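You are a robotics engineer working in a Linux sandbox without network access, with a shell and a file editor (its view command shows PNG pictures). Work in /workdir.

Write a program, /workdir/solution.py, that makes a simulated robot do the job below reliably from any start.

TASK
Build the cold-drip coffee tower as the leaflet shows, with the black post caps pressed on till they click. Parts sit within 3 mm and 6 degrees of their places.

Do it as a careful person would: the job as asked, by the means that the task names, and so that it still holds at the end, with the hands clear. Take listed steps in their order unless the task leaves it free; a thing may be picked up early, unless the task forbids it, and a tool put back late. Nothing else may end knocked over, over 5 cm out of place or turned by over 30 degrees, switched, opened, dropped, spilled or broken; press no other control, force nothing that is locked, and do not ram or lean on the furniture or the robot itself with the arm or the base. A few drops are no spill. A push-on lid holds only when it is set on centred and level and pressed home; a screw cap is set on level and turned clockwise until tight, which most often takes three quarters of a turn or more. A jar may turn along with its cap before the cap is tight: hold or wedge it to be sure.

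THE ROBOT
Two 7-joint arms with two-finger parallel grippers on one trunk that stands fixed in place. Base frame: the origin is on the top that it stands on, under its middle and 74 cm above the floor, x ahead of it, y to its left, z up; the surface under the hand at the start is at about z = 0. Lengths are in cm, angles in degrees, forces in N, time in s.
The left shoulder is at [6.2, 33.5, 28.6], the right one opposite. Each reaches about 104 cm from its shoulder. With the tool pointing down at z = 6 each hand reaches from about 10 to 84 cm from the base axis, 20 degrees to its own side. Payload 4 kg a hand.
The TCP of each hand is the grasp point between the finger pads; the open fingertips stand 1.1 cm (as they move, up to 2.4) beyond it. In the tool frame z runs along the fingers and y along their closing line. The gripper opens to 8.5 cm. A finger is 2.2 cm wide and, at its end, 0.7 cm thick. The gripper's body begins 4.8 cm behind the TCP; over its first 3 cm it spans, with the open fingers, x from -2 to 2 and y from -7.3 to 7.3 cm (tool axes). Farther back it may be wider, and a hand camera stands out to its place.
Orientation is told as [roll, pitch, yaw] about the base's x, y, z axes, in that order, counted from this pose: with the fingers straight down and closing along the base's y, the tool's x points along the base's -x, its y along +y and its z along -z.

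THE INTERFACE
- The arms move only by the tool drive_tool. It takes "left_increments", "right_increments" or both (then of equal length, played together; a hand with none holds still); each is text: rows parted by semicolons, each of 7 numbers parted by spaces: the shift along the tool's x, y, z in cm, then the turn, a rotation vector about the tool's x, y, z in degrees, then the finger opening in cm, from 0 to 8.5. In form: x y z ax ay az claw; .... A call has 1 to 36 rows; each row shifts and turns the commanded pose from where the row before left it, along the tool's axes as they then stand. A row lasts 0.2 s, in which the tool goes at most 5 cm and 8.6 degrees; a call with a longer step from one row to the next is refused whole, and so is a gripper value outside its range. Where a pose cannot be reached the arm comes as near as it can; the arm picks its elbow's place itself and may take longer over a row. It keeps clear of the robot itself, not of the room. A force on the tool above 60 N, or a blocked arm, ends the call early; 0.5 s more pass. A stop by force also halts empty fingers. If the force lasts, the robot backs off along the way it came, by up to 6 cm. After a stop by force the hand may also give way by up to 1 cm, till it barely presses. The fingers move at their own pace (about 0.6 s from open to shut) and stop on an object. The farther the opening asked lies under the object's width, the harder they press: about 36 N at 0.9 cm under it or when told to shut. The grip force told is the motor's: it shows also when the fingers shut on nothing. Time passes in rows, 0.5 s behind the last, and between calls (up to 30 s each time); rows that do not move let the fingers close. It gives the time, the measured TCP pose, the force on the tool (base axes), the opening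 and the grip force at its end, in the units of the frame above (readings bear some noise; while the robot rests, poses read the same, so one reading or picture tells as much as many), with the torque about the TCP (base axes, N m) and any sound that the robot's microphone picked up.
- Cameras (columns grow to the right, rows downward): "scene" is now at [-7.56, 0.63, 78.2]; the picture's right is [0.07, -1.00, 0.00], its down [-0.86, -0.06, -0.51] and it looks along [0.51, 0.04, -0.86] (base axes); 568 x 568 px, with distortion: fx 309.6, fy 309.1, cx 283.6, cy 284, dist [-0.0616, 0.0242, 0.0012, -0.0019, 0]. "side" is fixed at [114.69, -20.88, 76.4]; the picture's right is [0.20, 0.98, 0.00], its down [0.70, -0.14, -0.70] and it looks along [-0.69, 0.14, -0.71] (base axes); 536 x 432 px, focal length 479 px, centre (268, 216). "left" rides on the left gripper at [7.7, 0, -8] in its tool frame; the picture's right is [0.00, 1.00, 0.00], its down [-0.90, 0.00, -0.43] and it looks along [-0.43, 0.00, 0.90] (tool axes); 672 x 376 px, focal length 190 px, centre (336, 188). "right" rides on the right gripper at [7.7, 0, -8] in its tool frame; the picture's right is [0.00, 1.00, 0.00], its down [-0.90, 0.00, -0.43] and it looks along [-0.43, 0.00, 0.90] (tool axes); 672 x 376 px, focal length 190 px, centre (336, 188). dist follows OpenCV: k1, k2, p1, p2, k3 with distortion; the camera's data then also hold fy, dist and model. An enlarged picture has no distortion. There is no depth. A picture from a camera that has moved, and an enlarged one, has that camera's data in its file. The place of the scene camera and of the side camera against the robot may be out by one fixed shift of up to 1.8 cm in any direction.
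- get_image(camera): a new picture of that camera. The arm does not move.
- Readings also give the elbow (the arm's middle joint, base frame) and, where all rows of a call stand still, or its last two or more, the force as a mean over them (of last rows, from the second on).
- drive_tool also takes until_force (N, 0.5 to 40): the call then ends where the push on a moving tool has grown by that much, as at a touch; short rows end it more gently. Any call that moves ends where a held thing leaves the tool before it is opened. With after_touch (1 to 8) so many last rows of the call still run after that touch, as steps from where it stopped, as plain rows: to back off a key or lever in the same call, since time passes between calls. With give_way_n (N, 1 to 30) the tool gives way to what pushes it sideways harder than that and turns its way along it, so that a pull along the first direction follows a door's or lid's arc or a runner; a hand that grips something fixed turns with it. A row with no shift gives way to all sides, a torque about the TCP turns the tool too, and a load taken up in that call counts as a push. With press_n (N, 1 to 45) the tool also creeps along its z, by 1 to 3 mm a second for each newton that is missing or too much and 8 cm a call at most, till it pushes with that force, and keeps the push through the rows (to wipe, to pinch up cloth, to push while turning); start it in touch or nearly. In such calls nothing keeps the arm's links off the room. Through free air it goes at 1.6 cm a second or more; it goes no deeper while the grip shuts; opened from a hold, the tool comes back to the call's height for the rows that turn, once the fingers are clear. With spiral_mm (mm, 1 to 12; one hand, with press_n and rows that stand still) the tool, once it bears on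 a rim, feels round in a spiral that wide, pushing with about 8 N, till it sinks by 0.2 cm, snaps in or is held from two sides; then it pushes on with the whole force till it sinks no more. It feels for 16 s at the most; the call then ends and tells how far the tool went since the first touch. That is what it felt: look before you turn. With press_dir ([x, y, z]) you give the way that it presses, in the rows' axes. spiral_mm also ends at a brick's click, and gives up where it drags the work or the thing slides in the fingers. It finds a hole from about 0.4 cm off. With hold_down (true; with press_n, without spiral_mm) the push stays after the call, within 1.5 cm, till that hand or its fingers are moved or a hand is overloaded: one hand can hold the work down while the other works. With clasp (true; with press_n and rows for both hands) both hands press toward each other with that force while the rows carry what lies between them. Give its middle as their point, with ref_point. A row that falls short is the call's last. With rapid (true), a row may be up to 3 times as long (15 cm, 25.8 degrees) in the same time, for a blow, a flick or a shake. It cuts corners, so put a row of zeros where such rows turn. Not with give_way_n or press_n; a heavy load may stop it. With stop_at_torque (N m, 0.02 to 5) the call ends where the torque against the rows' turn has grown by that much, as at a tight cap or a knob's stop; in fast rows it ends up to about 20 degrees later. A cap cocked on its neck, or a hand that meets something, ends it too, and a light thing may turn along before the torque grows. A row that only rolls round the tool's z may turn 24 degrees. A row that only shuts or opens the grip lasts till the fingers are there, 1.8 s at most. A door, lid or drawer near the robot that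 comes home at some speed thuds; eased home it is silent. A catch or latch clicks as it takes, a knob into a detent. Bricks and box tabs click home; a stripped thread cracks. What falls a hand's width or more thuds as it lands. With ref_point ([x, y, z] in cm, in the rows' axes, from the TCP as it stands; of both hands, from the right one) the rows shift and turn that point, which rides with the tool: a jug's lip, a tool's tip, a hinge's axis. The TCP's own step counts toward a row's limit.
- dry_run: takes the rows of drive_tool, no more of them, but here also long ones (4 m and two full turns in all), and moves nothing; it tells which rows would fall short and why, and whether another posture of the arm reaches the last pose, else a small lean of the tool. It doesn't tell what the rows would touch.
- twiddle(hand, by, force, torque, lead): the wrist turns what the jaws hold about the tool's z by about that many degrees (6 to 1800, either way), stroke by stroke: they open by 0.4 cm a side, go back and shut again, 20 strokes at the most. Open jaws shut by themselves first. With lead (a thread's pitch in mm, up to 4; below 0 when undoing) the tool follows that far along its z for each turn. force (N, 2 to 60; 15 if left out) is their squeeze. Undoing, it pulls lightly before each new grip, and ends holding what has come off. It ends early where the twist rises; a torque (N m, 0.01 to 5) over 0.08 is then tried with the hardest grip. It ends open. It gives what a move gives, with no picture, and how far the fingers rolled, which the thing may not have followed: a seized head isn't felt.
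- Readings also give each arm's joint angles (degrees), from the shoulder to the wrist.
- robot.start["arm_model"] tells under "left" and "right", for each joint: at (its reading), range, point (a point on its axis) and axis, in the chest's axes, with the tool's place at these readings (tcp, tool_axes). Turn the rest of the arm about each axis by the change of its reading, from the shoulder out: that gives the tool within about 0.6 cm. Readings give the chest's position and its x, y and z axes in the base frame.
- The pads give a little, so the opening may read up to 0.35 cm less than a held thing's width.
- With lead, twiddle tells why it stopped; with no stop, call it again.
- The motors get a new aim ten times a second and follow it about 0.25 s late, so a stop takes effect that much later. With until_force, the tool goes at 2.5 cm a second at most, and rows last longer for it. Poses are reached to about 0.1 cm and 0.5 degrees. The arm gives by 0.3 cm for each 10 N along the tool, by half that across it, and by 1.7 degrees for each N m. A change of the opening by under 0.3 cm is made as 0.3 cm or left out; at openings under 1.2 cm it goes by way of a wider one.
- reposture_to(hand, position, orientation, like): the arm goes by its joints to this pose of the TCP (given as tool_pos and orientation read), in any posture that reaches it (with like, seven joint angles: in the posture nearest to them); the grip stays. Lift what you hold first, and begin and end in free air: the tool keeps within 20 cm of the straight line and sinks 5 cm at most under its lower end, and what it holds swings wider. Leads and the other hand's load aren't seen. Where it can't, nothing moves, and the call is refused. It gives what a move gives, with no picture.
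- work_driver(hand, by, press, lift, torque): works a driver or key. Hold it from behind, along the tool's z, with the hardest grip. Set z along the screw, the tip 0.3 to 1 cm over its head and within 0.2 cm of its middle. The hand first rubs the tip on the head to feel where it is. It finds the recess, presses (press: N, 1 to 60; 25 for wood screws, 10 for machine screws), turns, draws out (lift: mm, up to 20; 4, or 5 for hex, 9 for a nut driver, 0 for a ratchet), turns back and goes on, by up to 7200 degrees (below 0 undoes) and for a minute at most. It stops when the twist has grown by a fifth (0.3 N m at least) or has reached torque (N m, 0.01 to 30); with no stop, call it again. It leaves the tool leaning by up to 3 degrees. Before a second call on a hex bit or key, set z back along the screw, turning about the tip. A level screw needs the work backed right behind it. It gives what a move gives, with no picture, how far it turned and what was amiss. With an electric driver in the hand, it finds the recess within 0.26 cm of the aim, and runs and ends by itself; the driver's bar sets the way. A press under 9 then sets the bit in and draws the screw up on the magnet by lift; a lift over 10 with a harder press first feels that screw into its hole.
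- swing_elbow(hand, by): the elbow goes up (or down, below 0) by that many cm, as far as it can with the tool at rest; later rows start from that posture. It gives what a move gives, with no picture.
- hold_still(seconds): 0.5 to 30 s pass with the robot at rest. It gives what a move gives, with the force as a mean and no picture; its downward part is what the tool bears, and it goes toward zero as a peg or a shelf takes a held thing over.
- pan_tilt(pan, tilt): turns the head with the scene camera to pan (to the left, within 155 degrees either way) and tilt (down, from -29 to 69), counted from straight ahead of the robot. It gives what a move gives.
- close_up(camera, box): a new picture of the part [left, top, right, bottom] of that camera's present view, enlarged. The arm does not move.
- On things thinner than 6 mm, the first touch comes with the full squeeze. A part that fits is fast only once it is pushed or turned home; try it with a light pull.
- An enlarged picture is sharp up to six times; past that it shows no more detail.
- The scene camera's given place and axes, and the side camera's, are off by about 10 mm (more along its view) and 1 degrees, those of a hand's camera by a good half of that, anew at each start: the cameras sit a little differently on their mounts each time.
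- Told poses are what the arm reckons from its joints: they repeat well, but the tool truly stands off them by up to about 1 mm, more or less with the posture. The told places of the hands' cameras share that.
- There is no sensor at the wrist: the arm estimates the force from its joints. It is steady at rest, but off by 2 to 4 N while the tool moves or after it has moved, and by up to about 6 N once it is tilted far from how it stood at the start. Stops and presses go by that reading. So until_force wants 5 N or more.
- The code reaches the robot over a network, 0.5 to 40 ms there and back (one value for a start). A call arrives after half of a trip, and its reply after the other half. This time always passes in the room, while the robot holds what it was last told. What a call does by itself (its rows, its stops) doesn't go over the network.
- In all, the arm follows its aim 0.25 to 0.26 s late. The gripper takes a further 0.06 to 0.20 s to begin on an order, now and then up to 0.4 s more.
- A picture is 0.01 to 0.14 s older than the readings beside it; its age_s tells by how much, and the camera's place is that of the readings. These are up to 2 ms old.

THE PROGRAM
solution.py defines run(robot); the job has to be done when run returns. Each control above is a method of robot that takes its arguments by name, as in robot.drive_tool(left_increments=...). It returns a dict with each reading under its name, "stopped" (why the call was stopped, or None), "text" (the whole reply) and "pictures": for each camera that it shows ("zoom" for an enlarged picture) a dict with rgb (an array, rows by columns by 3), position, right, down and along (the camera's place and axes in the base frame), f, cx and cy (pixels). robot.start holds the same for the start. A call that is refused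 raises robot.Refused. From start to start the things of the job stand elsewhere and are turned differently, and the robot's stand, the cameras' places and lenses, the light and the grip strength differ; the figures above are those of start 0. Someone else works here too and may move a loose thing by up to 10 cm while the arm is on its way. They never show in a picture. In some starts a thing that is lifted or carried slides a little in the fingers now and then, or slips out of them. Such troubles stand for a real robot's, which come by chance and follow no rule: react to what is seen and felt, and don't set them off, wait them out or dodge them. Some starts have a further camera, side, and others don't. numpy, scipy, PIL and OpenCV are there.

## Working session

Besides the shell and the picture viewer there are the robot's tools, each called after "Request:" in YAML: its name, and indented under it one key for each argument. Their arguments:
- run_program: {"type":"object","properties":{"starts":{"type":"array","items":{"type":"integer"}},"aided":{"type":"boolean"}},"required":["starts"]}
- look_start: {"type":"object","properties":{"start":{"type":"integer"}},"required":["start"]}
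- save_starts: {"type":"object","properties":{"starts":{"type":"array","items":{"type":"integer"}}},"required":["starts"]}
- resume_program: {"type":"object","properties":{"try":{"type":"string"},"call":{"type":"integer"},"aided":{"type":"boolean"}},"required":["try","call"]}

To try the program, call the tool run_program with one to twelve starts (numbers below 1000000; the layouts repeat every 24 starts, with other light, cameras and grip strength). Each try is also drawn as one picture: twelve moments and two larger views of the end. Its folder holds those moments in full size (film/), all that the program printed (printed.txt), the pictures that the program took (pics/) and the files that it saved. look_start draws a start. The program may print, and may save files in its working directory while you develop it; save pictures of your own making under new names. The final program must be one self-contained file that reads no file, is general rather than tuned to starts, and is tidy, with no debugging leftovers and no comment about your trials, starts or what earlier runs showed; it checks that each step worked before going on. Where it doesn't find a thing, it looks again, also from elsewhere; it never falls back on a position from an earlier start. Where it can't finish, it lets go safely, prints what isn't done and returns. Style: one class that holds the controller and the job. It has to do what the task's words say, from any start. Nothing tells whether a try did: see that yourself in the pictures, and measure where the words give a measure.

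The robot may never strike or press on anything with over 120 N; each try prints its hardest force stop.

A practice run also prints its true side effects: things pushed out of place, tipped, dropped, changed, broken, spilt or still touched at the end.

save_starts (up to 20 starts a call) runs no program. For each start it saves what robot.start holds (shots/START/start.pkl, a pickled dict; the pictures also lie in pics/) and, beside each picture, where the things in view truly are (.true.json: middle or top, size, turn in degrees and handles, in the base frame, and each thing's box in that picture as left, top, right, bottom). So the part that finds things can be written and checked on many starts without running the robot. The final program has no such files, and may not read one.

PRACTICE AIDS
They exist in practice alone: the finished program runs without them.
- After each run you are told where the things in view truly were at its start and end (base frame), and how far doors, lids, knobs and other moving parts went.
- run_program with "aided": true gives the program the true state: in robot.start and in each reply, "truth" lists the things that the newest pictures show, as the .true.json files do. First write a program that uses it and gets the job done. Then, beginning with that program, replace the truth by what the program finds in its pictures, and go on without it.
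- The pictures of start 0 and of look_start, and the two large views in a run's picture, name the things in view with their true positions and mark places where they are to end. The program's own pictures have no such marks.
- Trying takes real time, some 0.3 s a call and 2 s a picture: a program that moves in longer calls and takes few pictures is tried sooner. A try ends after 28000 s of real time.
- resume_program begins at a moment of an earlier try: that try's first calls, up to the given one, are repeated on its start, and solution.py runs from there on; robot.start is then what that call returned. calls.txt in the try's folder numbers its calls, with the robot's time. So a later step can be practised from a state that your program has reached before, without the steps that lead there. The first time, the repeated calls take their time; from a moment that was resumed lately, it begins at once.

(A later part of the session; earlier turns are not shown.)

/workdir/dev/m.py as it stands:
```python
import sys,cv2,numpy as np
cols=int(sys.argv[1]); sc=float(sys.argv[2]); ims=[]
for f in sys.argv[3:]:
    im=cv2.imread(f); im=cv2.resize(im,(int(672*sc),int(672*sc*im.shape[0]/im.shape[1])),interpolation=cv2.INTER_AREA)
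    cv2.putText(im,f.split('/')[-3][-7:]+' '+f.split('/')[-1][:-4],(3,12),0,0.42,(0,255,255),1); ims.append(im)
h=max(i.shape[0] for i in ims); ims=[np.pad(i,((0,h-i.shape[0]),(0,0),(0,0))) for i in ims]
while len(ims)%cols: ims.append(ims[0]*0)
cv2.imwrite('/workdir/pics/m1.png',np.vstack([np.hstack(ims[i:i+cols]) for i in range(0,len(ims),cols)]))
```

Request:
run_program:
  starts: [103,104,105,106,107,108,109]
  aided: true

```text
start 103: the program ran to its end; ended at 875 s after 700 calls; force stops 0; side effects: none; picture: runs/028_start103/film.png
truly, at the start (base frame, cm): coffee tower base middle [39.7, -0.9, 1.3], turned 93.0 degrees; walnut post middle [39.5, -41.0, 7.8], turned 90.0 degrees; brass post middle [33.0, -38.3, 6.6], turned 90.0 degrees; walnut post middle [39.5, -35.5, 7.8], turned 90.0 degrees; brass post middle [33.0, -32.8, 6.6], turned 90.0 degrees; walnut post middle [39.5, -30.0, 7.8], turned 90.0 degrees; brass post middle [33.0, -27.3, 6.6], turned 90.0 degrees; walnut shelf middle [51.8, -35.9, 2.5], turned 90.0 degrees; maple shelf middle [49.2, -25.5, 2.5], turned 150.0 degrees; coffee carafe middle [36.0, 19.4, 5.2], turned -31.0 degrees; brewing cup middle [44.1, 29.7, 5.0], turned 88.0 degrees; steel filter middle [52.5, 23.4, 4.8], turned 69.0 degrees; brass dripper middle [37.6, 29.9, 3.2], turned 91.0 degrees; water funnel middle [46.2, 49.0, 4.4], turned 10.0 degrees; funnel lid middle [57.7, 11.8, 1.6], turned 47.0 degrees; post cap middle [40.0, -24.0, 2.3], turned 0.0 degrees
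truly, at the end (base frame, cm): coffee tower base middle [39.7, -0.9, 1.3], turned 93.0 degrees; walnut post middle [33.2, -1.3, 7.5], turned -152.0 degrees; brass post middle [33.2, -1.4, 18.7], turned 170.0 degrees; walnut post middle [43.4, -6.4, 7.5], turned -176.0 degrees; brass post middle [43.4, -6.4, 18.7], turned 113.0 degrees; walnut post middle [42.7, 5.0, 7.5], turned 134.0 degrees; brass post middle [42.7, 5.0, 18.7], turned 66.0 degrees; walnut shelf middle [38.1, -1.0, 12.2], turned 93.0 degrees; maple shelf middle [40.6, -2.3, 23.2], turned -147.0 degrees; coffee carafe middle [39.7, -0.9, 6.2], turned -47.0 degrees; brewing cup middle [39.8, -0.9, 14.9], turned 49.0 degrees; steel filter middle [39.8, -0.9, 16.7], turned 29.0 degrees; brass dripper middle [39.8, -0.9, 23.3], turned 122.0 degrees; water funnel middle [39.8, -0.9, 28.4], turned -60.0 degrees; funnel lid middle [39.8, -0.9, 33.6], turned 26.0 degrees; post cap middle [42.7, 5.0, 24.8], turned -30.0 degrees
Setback at the brass dripper: the brass dripper is not in the fingers
The tower is built.
built 17 real 1411 s

start 104: the program ran to its end; ended at 1055 s after 958 calls; force stops 0; side effects: none; picture: runs/028_start104/film.png
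truly, at the start (base frame, cm): coffee tower base middle [44.3, 6.2, 1.3], turned 93.0 degrees; walnut post middle [44.4, -36.2, 7.8], turned 89.0 degrees; brass post middle [38.0, -33.4, 6.6], turned 89.0 degrees; walnut post middle [44.5, -30.7, 7.8], turned 89.0 degrees; brass post middle [38.1, -27.9, 6.6], turned 89.0 degrees; walnut post middle [44.6, -25.2, 7.8], turned 89.0 degrees; brass post middle [38.2, -22.4, 6.6], turned 89.0 degrees; walnut shelf middle [56.9, -31.4, 2.5], turned 89.0 degrees; maple shelf middle [54.4, -20.9, 2.5], turned 149.0 degrees; coffee carafe middle [36.6, 22.2, 5.2], turned -47.0 degrees; brewing cup middle [47.3, 35.0, 5.0], turned 87.0 degrees; steel filter middle [57.7, 21.9, 4.8], turned -139.0 degrees; brass dripper middle [54.9, 30.1, 3.2], turned -53.0 degrees; water funnel middle [56.2, 46.0, 5.6], turned 158.0 degrees; funnel lid middle [66.7, 41.1, 2.4], turned 31.0 degrees; post cap middle [45.2, -19.2, 2.3], turned -1.0 degrees
truly, at the end (base frame, cm): coffee tower base middle [44.4, 6.3, 1.3], turned 93.0 degrees; walnut post middle [37.8, 5.9, 7.5], turned -161.0 degrees; brass post middle [48.0, 0.8, 18.7], turned 131.0 degrees; walnut post middle [47.3, 12.2, 7.5], turned 125.0 degrees; brass post middle [37.8, 5.9, 18.7], turned 72.0 degrees; walnut post middle [48.0, 0.8, 7.5], turned 54.0 degrees; brass post middle [47.4, 12.1, 18.7], turned 97.0 degrees; walnut shelf middle [42.7, 6.2, 12.2], turned 93.0 degrees; maple shelf middle [45.3, 4.9, 23.2], turned -147.0 degrees; coffee carafe middle [44.4, 6.4, 6.2], turned -61.0 degrees; brewing cup middle [44.4, 6.3, 14.9], turned 60.0 degrees; steel filter middle [44.4, 6.4, 16.7], turned -165.0 degrees; brass dripper middle [54.9, 30.1, 3.2], turned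 -53.0 degrees; water funnel middle [56.2, 46.0, 5.6], turned 158.0 degrees; funnel lid middle [66.7, 41.1, 2.4], turned 31.0 degrees; post cap middle [37.8, 5.9, 24.8], turned -2.0 degrees
Setback at the post cap: the post cap does not go into its seat
Setback at the post cap: the post cap does not go into its seat
Setback at the post cap: the right hand finds no free way
Setback at the post cap: the post cap cannot be seated from this grip
Setback at the post cap: the right hand finds no free way
Setback at the post cap: the post cap cannot be seated from this grip
Setback at the post cap: the right hand finds no free way
Setback at the post cap: the post cap cannot be seated from this grip
Setback at the post cap: the right hand finds no free way
Setback at the post cap: the post cap cannot be seated from this grip
Setback at the post cap: the right hand finds no free way
Setback at the post cap: the post cap cannot be seated from this grip
Setback at the end: the right hand finds no free way
Not built in: post cap, brass dripper, water funnel, funnel lid
built 13 real 2497 s

start 105: the program ran to its end; ended at 812 s after 616 calls; force stops 0; side effects: none; picture: runs/028_start105/film.png
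truly, at the start (base frame, cm): coffee tower base middle [44.8, -7.2, 1.3], turned 94.0 degrees; walnut post middle [44.9, -47.0, 7.8], turned 92.0 degrees; brass post middle [38.3, -44.6, 6.6], turned 92.0 degrees; walnut post middle [44.7, -41.6, 7.8], turned 92.0 degrees; brass post middle [38.1, -39.1, 6.6], turned 92.0 degrees; walnut post middle [44.5, -36.1, 7.8], turned 92.0 degrees; brass post middle [37.9, -33.6, 6.6], turned 92.0 degrees; walnut shelf middle [57.0, -41.6, 2.5], turned 92.0 degrees; maple shelf middle [54.0, -31.3, 2.5], turned 152.0 degrees; coffee carafe middle [41.5, 18.2, 5.2], turned 6.0 degrees; brewing cup middle [48.3, 27.8, 5.0], turned 93.0 degrees; steel filter middle [56.0, 8.5, 3.6], turned -28.0 degrees; brass dripper middle [53.4, 28.3, 2.6], turned 77.0 degrees; water funnel middle [65.9, 20.2, 5.6], turned -76.0 degrees; funnel lid middle [64.2, 36.7, 2.8], turned 72.0 degrees; post cap middle [44.8, -30.0, 2.3], turned 2.0 degrees
truly, at the end (base frame, cm): coffee tower base middle [44.8, -7.2, 1.3], turned 94.0 degrees; walnut post middle [38.2, -7.6, 7.5], turned -175.0 degrees; brass post middle [47.7, -1.2, 18.7], turned 177.0 degrees; walnut post middle [47.7, -1.2, 7.5], turned 136.0 degrees; brass post middle [38.3, -7.6, 18.7], turned -164.0 degrees; walnut post middle [48.5, -12.6, 7.5], turned 141.0 degrees; brass post middle [48.5, -12.6, 18.7], turned 129.0 degrees; walnut shelf middle [43.1, -7.3, 12.2], turned 94.0 degrees; maple shelf middle [45.8, -8.5, 23.2], turned -146.0 degrees; coffee carafe middle [44.8, -7.2, 6.2], turned -9.0 degrees; brewing cup middle [44.8, -7.2, 14.9], turned 60.0 degrees; steel filter middle [44.9, -7.2, 16.7], turned -97.0 degrees; brass dripper middle [44.8, -7.1,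 23.3], turned 18.0 degrees; water funnel middle [44.8, -7.1, 28.4], turned -122.0 degrees; funnel lid middle [44.8, -7.2, 33.6], turned 4.0 degrees; post cap middle [47.7, -1.2, 24.8], turned -61.0 degrees
The tower is built.
built 17 real 1242 s

start 106: the program ran to its end; ended at 957 s after 764 calls; force stops 0; side effects: none; picture: runs/028_start106/film.png
truly, at the start (base frame, cm): coffee tower base middle [43.1, -2.1, 1.3], turned 113.0 degrees; walnut post middle [44.5, -41.0, 7.8], turned 90.0 degrees; brass post middle [38.0, -38.3, 6.6], turned 90.0 degrees; walnut post middle [44.5, -35.5, 7.8], turned 90.0 degrees; brass post middle [38.0, -32.8, 6.6], turned 90.0 degrees; walnut post middle [44.5, -30.0, 7.8], turned 90.0 degrees; brass post middle [38.0, -27.3, 6.6], turned 90.0 degrees; walnut shelf middle [56.8, -35.9, 2.5], turned 90.0 degrees; maple shelf middle [54.2, -25.5, 2.5], turned 150.0 degrees; coffee carafe middle [46.6, 23.1, 5.2], turned -173.0 degrees; brewing cup middle [46.0, 32.7, 5.0], turned 86.0 degrees; steel filter middle [54.9, 18.7, 4.8], turned -33.0 degrees; brass dripper middle [37.5, 21.8, 3.2], turned 121.0 degrees; water funnel middle [36.2, 37.4, 5.6], turned 135.0 degrees; funnel lid middle [60.9, 48.4, 1.6], turned 117.0 degrees; post cap middle [45.0, -24.0, 2.3], turned 0.0 degrees
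truly, at the end (base frame, cm): coffee tower base middle [43.1, -2.1, 1.3], turned 113.0 degrees; walnut post middle [37.1, -4.7, 7.5], turned -166.0 degrees; brass post middle [44.0, 4.4, 18.7], turned -170.0 degrees; walnut post middle [44.0, 4.4, 7.5], turned 141.0 degrees; brass post middle [48.4, -6.2, 18.7], turned 109.0 degrees; walnut post middle [48.4, -6.2, 7.5], turned 78.0 degrees; brass post middle [37.1, -4.7, 18.7], turned 65.0 degrees; walnut shelf middle [41.6, -2.8, 12.2], turned 112.0 degrees; maple shelf middle [44.5, -3.2, 23.2], turned -127.0 degrees; coffee carafe middle [43.2, -2.1, 6.2], turned 159.0 degrees; brewing cup middle [43.2, -2.2, 14.9], turned 36.0 degrees; steel filter middle [43.2, -2.2, 16.7], turned -58.0 degrees; brass dripper middle [43.2, -2.2, 23.3], turned -12.0 degrees; water funnel middle [43.3, -2.2, 28.4], turned 150.0 degrees; funnel lid middle [43.2, -2.3, 33.6], turned 36.0 degrees; post cap middle [44.0, 4.4, 24.8], turned -15.0 degrees
Setback at the brass dripper: the brass dripper has gone from its place
Setback at the brass dripper: the brass dripper did not stay where it was put
The tower is built.
built 17 real 1635 s

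start 107: the program ran to its end; ended at 802 s after 620 calls; force stops 0; side effects: none; picture: runs/028_start107/film.png
truly, at the start (base frame, cm): coffee tower base middle [46.3, -2.2, 1.3], turned 82.0 degrees; walnut post middle [44.5, -45.6, 7.8], turned 92.0 degrees; brass post middle [37.9, -43.1, 6.6], turned 92.0 degrees; walnut post middle [44.3, -40.1, 7.8], turned 92.0 degrees; brass post middle [37.8, -37.6, 6.6], turned 92.0 degrees; walnut post middle [44.2, -34.6, 7.8], turned 92.0 degrees; brass post middle [37.6, -32.2, 6.6], turned 92.0 degrees; walnut shelf middle [56.7, -40.2, 2.5], turned 92.0 degrees; maple shelf middle [53.7, -29.9, 2.5], turned 152.0 degrees; coffee carafe middle [38.7, 13.0, 5.2], turned -89.0 degrees; brewing cup middle [46.4, 26.2, 5.0], turned 93.0 degrees; steel filter middle [36.0, 28.7, 4.8], turned -66.0 degrees; brass dripper middle [50.1, 19.6, 3.2], turned 5.0 degrees; water funnel middle [36.7, 37.3, 5.6], turned -76.0 degrees; funnel lid middle [66.4, 19.8, 2.3], turned 3.0 degrees; post cap middle [44.5, -28.6, 2.3], turned 2.0 degrees
truly, at the end (base frame, cm): coffee tower base middle [46.3, -2.2, 1.3], turned 82.0 degrees; walnut post middle [39.7, -1.2, 7.5], turned -167.0 degrees; brass post middle [48.8, -8.3, 18.7], turned 141.0 degrees; walnut post middle [48.7, -8.3, 7.5], turned -151.0 degrees; brass post middle [50.3, 3.1, 18.7], turned -160.0 degrees; walnut post middle [50.3, 3.0, 7.5], turned 147.0 degrees; brass post middle [39.7, -1.2, 18.7], turned 142.0 degrees; walnut shelf middle [44.6, -2.0, 12.2], turned 82.0 degrees; maple shelf middle [46.9, -3.7, 23.2], turned -158.0 degrees; coffee carafe middle [46.2, -2.1, 6.2], turned -96.0 degrees; brewing cup middle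 [46.3, -2.2, 14.9], turned 58.0 degrees; steel filter middle [46.2, -2.2, 16.7], turned -111.0 degrees; brass dripper middle [46.3, -2.2, 23.3], turned 29.0 degrees; water funnel middle [46.2, -2.2, 28.4], turned -119.0 degrees; funnel lid middle [46.3, -2.2, 33.6], turned -37.0 degrees; post cap middle [50.3, 3.1, 24.8], turned 7.0 degrees
The tower is built.
built 17 real 1513 s

start 108: the program ran to its end; ended at 816 s after 632 calls; force stops 0; side effects: none; picture: runs/028_start108/film.png
truly, at the start (base frame, cm): coffee tower base middle [46.2, 4.1, 1.3], turned 89.0 degrees; walnut post middle [43.8, -36.8, 7.8], turned 88.0 degrees; brass post middle [37.4, -33.9, 6.6], turned 88.0 degrees; walnut post middle [44.1, -31.4, 7.8], turned 88.0 degrees; brass post middle [37.7, -28.4, 6.6], turned 88.0 degrees; walnut post middle [44.3, -25.9, 7.8], turned 88.0 degrees; brass post middle [37.9, -22.9, 6.6], turned 88.0 degrees; walnut shelf middle [56.4, -32.3, 2.5], turned 88.0 degrees; maple shelf middle [54.2, -21.8, 2.5], turned 148.0 degrees; coffee carafe middle [53.1, 25.6, 5.2], turned -83.0 degrees; brewing cup middle [47.0, 35.5, 5.0], turned 90.0 degrees; steel filter middle [55.0, 18.1, 3.6], turned 2.0 degrees; brass dripper middle [53.9, 34.4, 3.2], turned -51.0 degrees; water funnel middle [47.5, 52.6, 4.4], turned -79.0 degrees; funnel lid middle [63.7, 51.6, 1.6], turned 171.0 degrees; post cap middle [45.1, -19.9, 2.3], turned -2.0 degrees
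truly, at the end (base frame, cm): coffee tower base middle [46.2, 4.1, 1.3], turned 89.0 degrees; walnut post middle [39.6, 4.2, 7.5], turned -162.0 degrees; brass post middle [49.4, -1.7, 18.7], turned 107.0 degrees; walnut post middle [49.3, -1.7, 7.5], turned 47.0 degrees; brass post middle [39.6, 4.3, 18.7], turned 81.0 degrees; walnut post middle [49.6, 9.7, 7.5], turned 119.0 degrees; brass post middle [49.7, 9.7, 18.7], turned 79.0 degrees; walnut shelf middle [44.6, 4.2, 12.2], turned 89.0 degrees; maple shelf middle [47.0, 2.6, 23.2], turned -151.0 degrees; coffee carafe middle [46.1, 4.2, 6.2], turned -104.0 degrees; brewing cup middle [46.3, 4.2, 14.9], turned 52.0 degrees; steel filter middle [46.2, 4.1, 16.7], turned -13.0 degrees; brass dripper middle [46.2, 4.1, 23.3], turned -117.0 degrees; water funnel middle [46.3, 4.1, 28.4], turned -132.0 degrees; funnel lid middle [46.3, 4.0, 33.6], turned 112.0 degrees; post cap middle [49.4, -1.7, 24.8], turned 32.0 degrees
The tower is built.
built 17 real 1466 s

start 109: the program ran to its end; ended at 856 s after 679 calls; force stops 0; side effects: none; picture: runs/028_start109/film.png
truly, at the start (base frame, cm): coffee tower base middle [45.8, -8.4, 1.3], turned 85.0 degrees; walnut post middle [44.5, -46.0, 7.8], turned 90.0 degrees; brass post middle [38.0, -43.3, 6.6], turned 90.0 degrees; walnut post middle [44.5, -40.5, 7.8], turned 90.0 degrees; brass post middle [38.0, -37.8, 6.6], turned 90.0 degrees; walnut post middle [44.5, -35.0, 7.8], turned 90.0 degrees; brass post middle [38.0, -32.3, 6.6], turned 90.0 degrees; walnut shelf middle [56.8, -40.9, 2.5], turned 90.0 degrees; maple shelf middle [54.2, -30.5, 2.5], turned 150.0 degrees; coffee carafe middle [41.4, 17.8, 5.2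], turned 180.0 degrees; brewing cup middle [48.1, 27.1, 5.0], turned 92.0 degrees; steel filter middle [37.3, 7.7, 3.6], turned -4.0 degrees; brass dripper middle [57.1, 22.8, 3.2], turned 172.0 degrees; water funnel middle [64.6, 26.8, 5.6], turned 113.0 degrees; funnel lid middle [48.9, 42.3, 1.8], turned -55.0 degrees; post cap middle [45.0, -29.0, 2.3], turned 0.0 degrees
truly, at the end (base frame, cm): coffee tower base middle [45.8, -8.4, 1.3], turned 85.0 degrees; walnut post middle [39.2, -7.8, 7.5], turned -157.0 degrees; brass post middle [49.6, -2.9, 18.7], turned 179.0 degrees; walnut post middle [48.5, -14.4, 7.5], turned -139.0 degrees; brass post middle [39.2, -7.7, 18.7], turned 178.0 degrees; walnut post middle [49.6, -3.0, 7.5], turned 126.0 degrees; brass post middle [48.6, -14.4, 18.7], turned 111.0 degrees; walnut shelf middle [44.1, -8.2, 12.2], turned 85.0 degrees; maple shelf middle [46.5, -9.9, 23.2], turned -155.0 degrees; coffee carafe middle [45.8, -8.4, 6.2], turned 159.0 degrees; brewing cup middle [45.8, -8.3, 14.9], turned 59.0 degrees; steel filter middle [45.8, -8.4, 16.7], turned -59.0 degrees; brass dripper middle [45.8, -8.3, 23.3], turned 94.0 degrees; water funnel middle [45.8, -8.4, 28.4], turned 91.0 degrees; funnel lid middle [45.8, -8.4, 33.6], turned 164.0 degrees; post cap middle [49.6, -2.9, 24.8], turned 63.0 degrees
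Setback at the steel filter: the steel filter has been moved
The tower is built.
built 17 real 1332 s
```

```bash
cd /workdir; L=runs/028_start104/log.txt; n=$(grep -n "does not go into" $L | head -1 | cut -d: -f1); sed -n "$((n-95)),$((n+45))p" $L | grep -v "settle" | cut -c1-190; ls runs/028_start104/dbg | tail -45 | tr '\n' ' '
```

```text
   touch at [ 0.02  0.05 -0.03] [0.2, -0.4, -0.1] lean 1
   relocate 0.78 tint 0.93 [-0.03 -0.02 -0.05]
   check maple shelf [-0.01  0.03 -0.07] tilt 0.5
   TRUE maple shelf | right [ 0.9 -1.4] 23.2 0 own [-0.01  0.02]
@call 415 troubled False real 1167
post cap, left hand, t 537.5 [-10.3, 11.0, 7.6, 80.6, -1.4, 88.4, 1.8]
   relocate 0.74 tint 0.91 [0.12 0.16 0.05]
   post cap [ 39.85 -16.5    2.34] tilt 1.1 cost 1.6 grip 0.0 pitch 0 lean 1
   confirm 0.64 [-0.01 -0.01 -0.03]
   confirm 0.55 [-0.01 -0.   -0.02]
   grip 1.72 42.5 [0.8, 0.7, 2.0] [-0.05 -0.07  0.07]
   held 0.58 w 1.72 foot [-0.01 -0.07 -0.02] turn [ 0. -0. -0.]
   bearer maple shelf [44.37  6.37 23.29] tilt 0.1 0.77 moved [0.13 0.08 0.03]
   held 0.51 w 1.72 foot [ 0.02 -0.06  0.05] turn [0. 0. 0.]
   held 0.64 w 1.72 foot [ 0.01 -0.02  0.02] turn [-0.  0.  0.]
   touch at [0.02 0.01 0.11] [-0.4, 1.6, 3.5] lean 0
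   pressing [47.39 12.16 26.62] [-1.1, 1.7, 14.7]
   relocate 0.80 tint 0.90 [-0.04  0.06  0.05]
   check post cap [0.06 0.01 0.15] tilt 0.4
   TRUE brass post | left [3.  5.9] 18.7 0 own [3.04 5.89]
   crown at -0.13
   SOUND heard: snap ['heard']
   pressing [47.72 12.08 28.16] [-0.4, 2.1, 25.6]
   25 N: -0.28 True [1.5, 1.6, 12.8]
   relocate 0.81 tint 0.88 [-0.    0.01 -0.1 ]
   check post cap [0.06 0.01 0.05] tilt 1.1
   TRUE brass post | left [3.1 5.9] 18.7 0 own [3.05 5.89]
@call 462 troubled False real 1281
post cap, right hand, t 602.5 [-0.7, 11.5, 20.4, 80.7, -4.2, 88.8, 5.1]
   relocate 0.73 tint 0.95 [-0.01  0.07  0.02]
   post cap [ 45.19 -19.16   2.3 ] tilt 1.1 cost 1.7 grip 0.0 pitch 0 lean 1
   confirm 0.72 [-0.02  0.01 -0.  ]
   confirm 0.72 [-0.02 -0.01  0.  ]
   grip 1.8 42.9 [1.3, -0.2, 0.7] [-0.   -0.07 -0.03]
   held 0.36 w 1.8 foot [-0.   -0.07 -0.01] turn [ 0. -0. -0.]
   bearer maple shelf [44.26  6.27 23.26] tilt 0.5 0.63 moved [-0.11 -0.1  -0.02]
   held 0.62 w 1.8 foot [-0.01 -0.05  0.01] turn [ 0. -0. -0.]
   held 0.65 w 1.8 foot [-0.02 -0.03 -0.  ] turn [ 0.  -0.1 -0. ]
   touch at [-0.04  0.01  0.11] [-0.8, -0.3, 2.4] lean 0
   SOUND heard: snap ['heard']
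   pressing [37.77  5.92 26.58] [-2.2, -1.3, 14.7]
   relocate 0.80 tint 0.92 [ 0.02 -0.04  0.01]
   check post cap [0.   0.01 0.  ] tilt 0.2
   TRUE post cap | right [-6.6 -0.3] 24.8 0 own [-6.57 -0.34]
@call 497 troubled False real 1358
post cap, right hand, t 644.1 [46.0, 13.1, -7.8, 87.3, 1.9, 79.8, -8.7]
   relocate 0.76 tint 0.97 [-0.02  0.04  0.03]
   post cap [ 45.27 -14.2    2.3 ] tilt 0.9 cost 1.6 grip 0.0 pitch 0 lean 1
   confirm 0.73 [-0.01  0.03 -0.01]
   confirm 0.71 [ 0.    0.03 -0.02]
   grip 1.76 43.0 [-1.2, -1.6, 0.2] [-0.04 -0.02 -0.04]
   held 0.63 w 1.76 foot [ 0.   -0.06  0.02] turn [ 0. -0. -0.]
   bearer maple shelf [44.28  6.26 23.24] tilt 0.5 0.63 moved [ 0.01 -0.01 -0.02]
   held 0.03 w 1.52 foot [-0.    0.   -0.02] turn [-0.  0.  0.]
   held 0.02 w 1.52 foot [ 0. -0.  0.] turn [ 0.  0. -0.]
   touch at [0.05 0.03 0.36] [-0.4, -0.7, 3.4] lean 0
   pressing [47.97  0.76 26.89] [-0.9, -0.1, 14.5]
   held 0.15 w 1.52 foot [-0.04 -0.   -0.11] turn [ 0. -0.  0.]
   pressing [48.    0.75 26.89] [-0.9, -1.4, 15.2]
   pressed to {} [0.03 0.04 0.49] [-1.3, -0.8, 8.1]
   held 0.22 w 1.52 foot [-0.02 -0.   -0.05] turn [ 0. -0.  0.]
   SPIRAL ['the right tool went since the first touch: [0.01, -0.1, 0.0]']
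   pressing [47.96  0.63 26.87] [-0.1, 1.9, 7.4]
   pressed to {'spiral_mm': 4} [ 0.02 -0.15  0.54] [-0.4, 0.9, 4.5]
   held 0.23 w 1.52 foot [-0.    0.    0.01] turn [-0. -0.  0.]
   bearer maple shelf [44.32  6.3  23.27] tilt 0.3 0.67 moved [0.05 0.04 0.02]
   held 0.09 w 1.48 foot [-0.02 -0.   -0.05] turn [ 0. -0.  0.]
   held 0.16 w 1.48 foot [ 0.01 -0.    0.02] turn [ 0. -0. -0.]
   touch at [0.06 0.02 0.5 ] [-0.7, 0.6, 7.9] lean 0
   pressing [48.1   0.77 26.86] [-1.7, 0.3, 14.9]
   held 0.20 w 1.48 foot [-0.01  0.01 -0.01] turn [-0. -0.  0.]
   pressing [48.19  0.79 26.85] [-1.5, -2.8, 25.0]
   pressed to {} [ 0.1  -0.02  0.5 ] [0.1, 0.2, 14.7]
   held 0.21 w 1.48 foot [-0.   -0.01 -0.05] turn [ 0.  0. -0.]
   SPIRAL ['the right tool went since the first touch: [0.08, -0.02, 0.0]']
   pressing [48.14  0.74 26.85] [-2.1, 0.8, 5.7]
   pressed to {'spiral_mm': 4} [ 0.09 -0.02  0.54] [-1.3, 0.2, 3.2]
   held 0.18 w 1.48 foot [-0.01 -0.   -0.04] turn [-0.  0. -0.]
SETBACK the post cap does not go into its seat 736.5
@call 553 troubled True real 1704
base [44.29  6.36 -0.08] 0.27 old 0.24
@call 613 troubled False real 1770
   bearer maple shelf [44.35  6.29 23.27] tilt 0.5 0.56 moved [ 0.03 -0.01  0.01]
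   held 0.11 w 1.48 foot [-0.02 -0.   -0.09] turn [ 0.  0. -0.]
   held 0.13 w 1.48 foot [-0.02  0.   -0.07] turn [ 0. -0. -0.]
   touch at [-0.01 -0.01  0.73] [-0.9, -0.3, -0.2] lean 0
   pressing [48.1   0.66 26.84] [-1.4, -0.1, 14.1]
   held 0.15 w 1.48 foot [-0.   -0.01 -0.02] turn [ 0.  0. -0.]
   pressing [48.11  0.74 26.84] [-2.2, 0.0, 14.9]
   pressed to {} [0.03 0.03 0.73] [-1.3, 0.3, 8.7]
   held 0.13 w 1.48 foot [ 0.   -0.01  0.  ] turn [ 0.  0. -0.]
   SPIRAL ['the right tool went since the first touch: [-0.02, -0.09, 0.0]']
   pressing [48.02  0.58 26.84] [-2.3, -0.2, 7.1]
   pressed to {'spiral_mm': 4} [-0.06 -0.09  0.75] [-0.7, 0.0, 3.4]
   held 0.15 w 1.48 foot [ 0.01  0.01 -0.02] turn [-0.  0. -0.]
   bearer maple shelf [44.38  6.31 23.28] tilt 0.6 0.56 moved [0.03 0.02 0.01]
   held 0.17 w 1.48 foot [ 0.    0.01 -0.02] turn [-0.  0. -0.]
   held 0.14 w 1.48 foot [-0.01 -0.01 -0.03] turn [-0.  0.  0.]
   touch at [0.02 0.04 0.8 ] [-1.7, -0.3, -0.3] lean 1
   pressing [48.18  0.76 26.86] [-2.1, -1.2, 15.1]
   held 0.15 w 1.48 foot [-0.    0.    0.01] turn [-0. -0.  0.]
   pressing [48.26  0.77 26.84] [-1.1, -1.6, 25.2]
   pressed to {} [0.15 0.07 0.77] [-2.2, -0.8, 13.9]
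   held 0.11 w 1.48 foot [ 0.01 -0.    0.01] turn [ 0.  0. -0.]
   SPIRAL ['the right tool went since the first touch: [-0.03, -0.06, 0.01]']
   pressing [48.18  0.68 26.86] [-0.2, 3.1, 5.5]
   pressed to {'spiral_mm': 4} [ 0.05 -0.05  0.78] [0.8, 2.8, 3.6]
   held 0.13 w 1.48 foot [ 0.01 -0.    0.03] turn [-0.  0. -0.]
SETBACK the post cap does not go into its seat 846.9
@call 653 troubled True real 2094
SETBACK the right hand finds no free way 852.5
@call 655 troubled True real 2103
base [44.33  6.37 -0.02] 0.27 old 0.23
@call 713 troubled False real 2161
SETBACK the post cap cannot be seated from this grip 879.6
@call 713 troubled True real 2161
SETBACK the right hand finds no free way 879.6
@call 713 troubled True real 2163
base [44.32  6.34 -0.05] 0.27 old 0.23
@call 773 troubled False real 2227
SETBACK the post cap cannot be seated from this grip 913.5
@call 773 troubled True real 2227
134_check_postcap.jpg 135_near_postcap.jpg 136_near_postcap.jpg 137_confirm_postcap.jpg 138_confirm_postcap.jpg 139_held_postcap.jpg 140_seat_mapleshelf.jpg 141_seat_mapleshelf.jpg 142_held_postcap.jpg 143_held_postcap.jpg 144_check_postcap.jpg 145_check_postcap.jpg 146_near_postcap.jpg 147_near_postcap.jpg 148_confirm_postcap.jpg 149_confirm_postcap.jpg 150_held_postcap.jpg 151_seat_mapleshelf.jpg 152_seat_mapleshelf.jpg 153_held_postcap.jpg 154_held_postcap.jpg 155_held_postcap.jpg 156_held_postcap.jpg 157_held_postcap.jpg 158_seat_mapleshelf.jpg 159_seat_mapleshelf.jpg 160_held_postcap.jpg 161_held_postcap.jpg 162_held_postcap.jpg 163_held_postcap.jpg 164_held_postcap.jpg 165_seat_mapleshelf.jpg 166_seat_mapleshelf.jpg 167_held_postcap.jpg 168_held_postcap.jpg 169_held_postcap.jpg 170_held_postcap.jpg 171_held_postcap.jpg 172_seat_mapleshelf.jpg 173_seat_mapleshelf.jpg 174_held_postcap.jpg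 175_held_postcap.jpg 176_held_postcap.jpg 177_held_postcap.jpg 178_held_postcap.jpg 
```

```bash
cd /workdir; D=runs/028_start104/dbg; python3 dev/m.py 3 0.9 $D/150_held_postcap.jpg $D/153_held_postcap.jpg $D/154_held_postcap.jpg $D/155_held_postcap.jpg $D/160_held_postcap.jpg $D/178_held_postcap.jpg; grep -h "held .* w " runs/02[2-8]*/log.txt | awk '{printf "%.1f\n",$2}' | sort -n | uniq -c | tr '\n' ' '
```

```text
      3 0.0      13 0.1      10 0.2       5 0.3      39 0.4      98 0.5     629 0.6     926 0.7     337 0.8       1 0.9 
```

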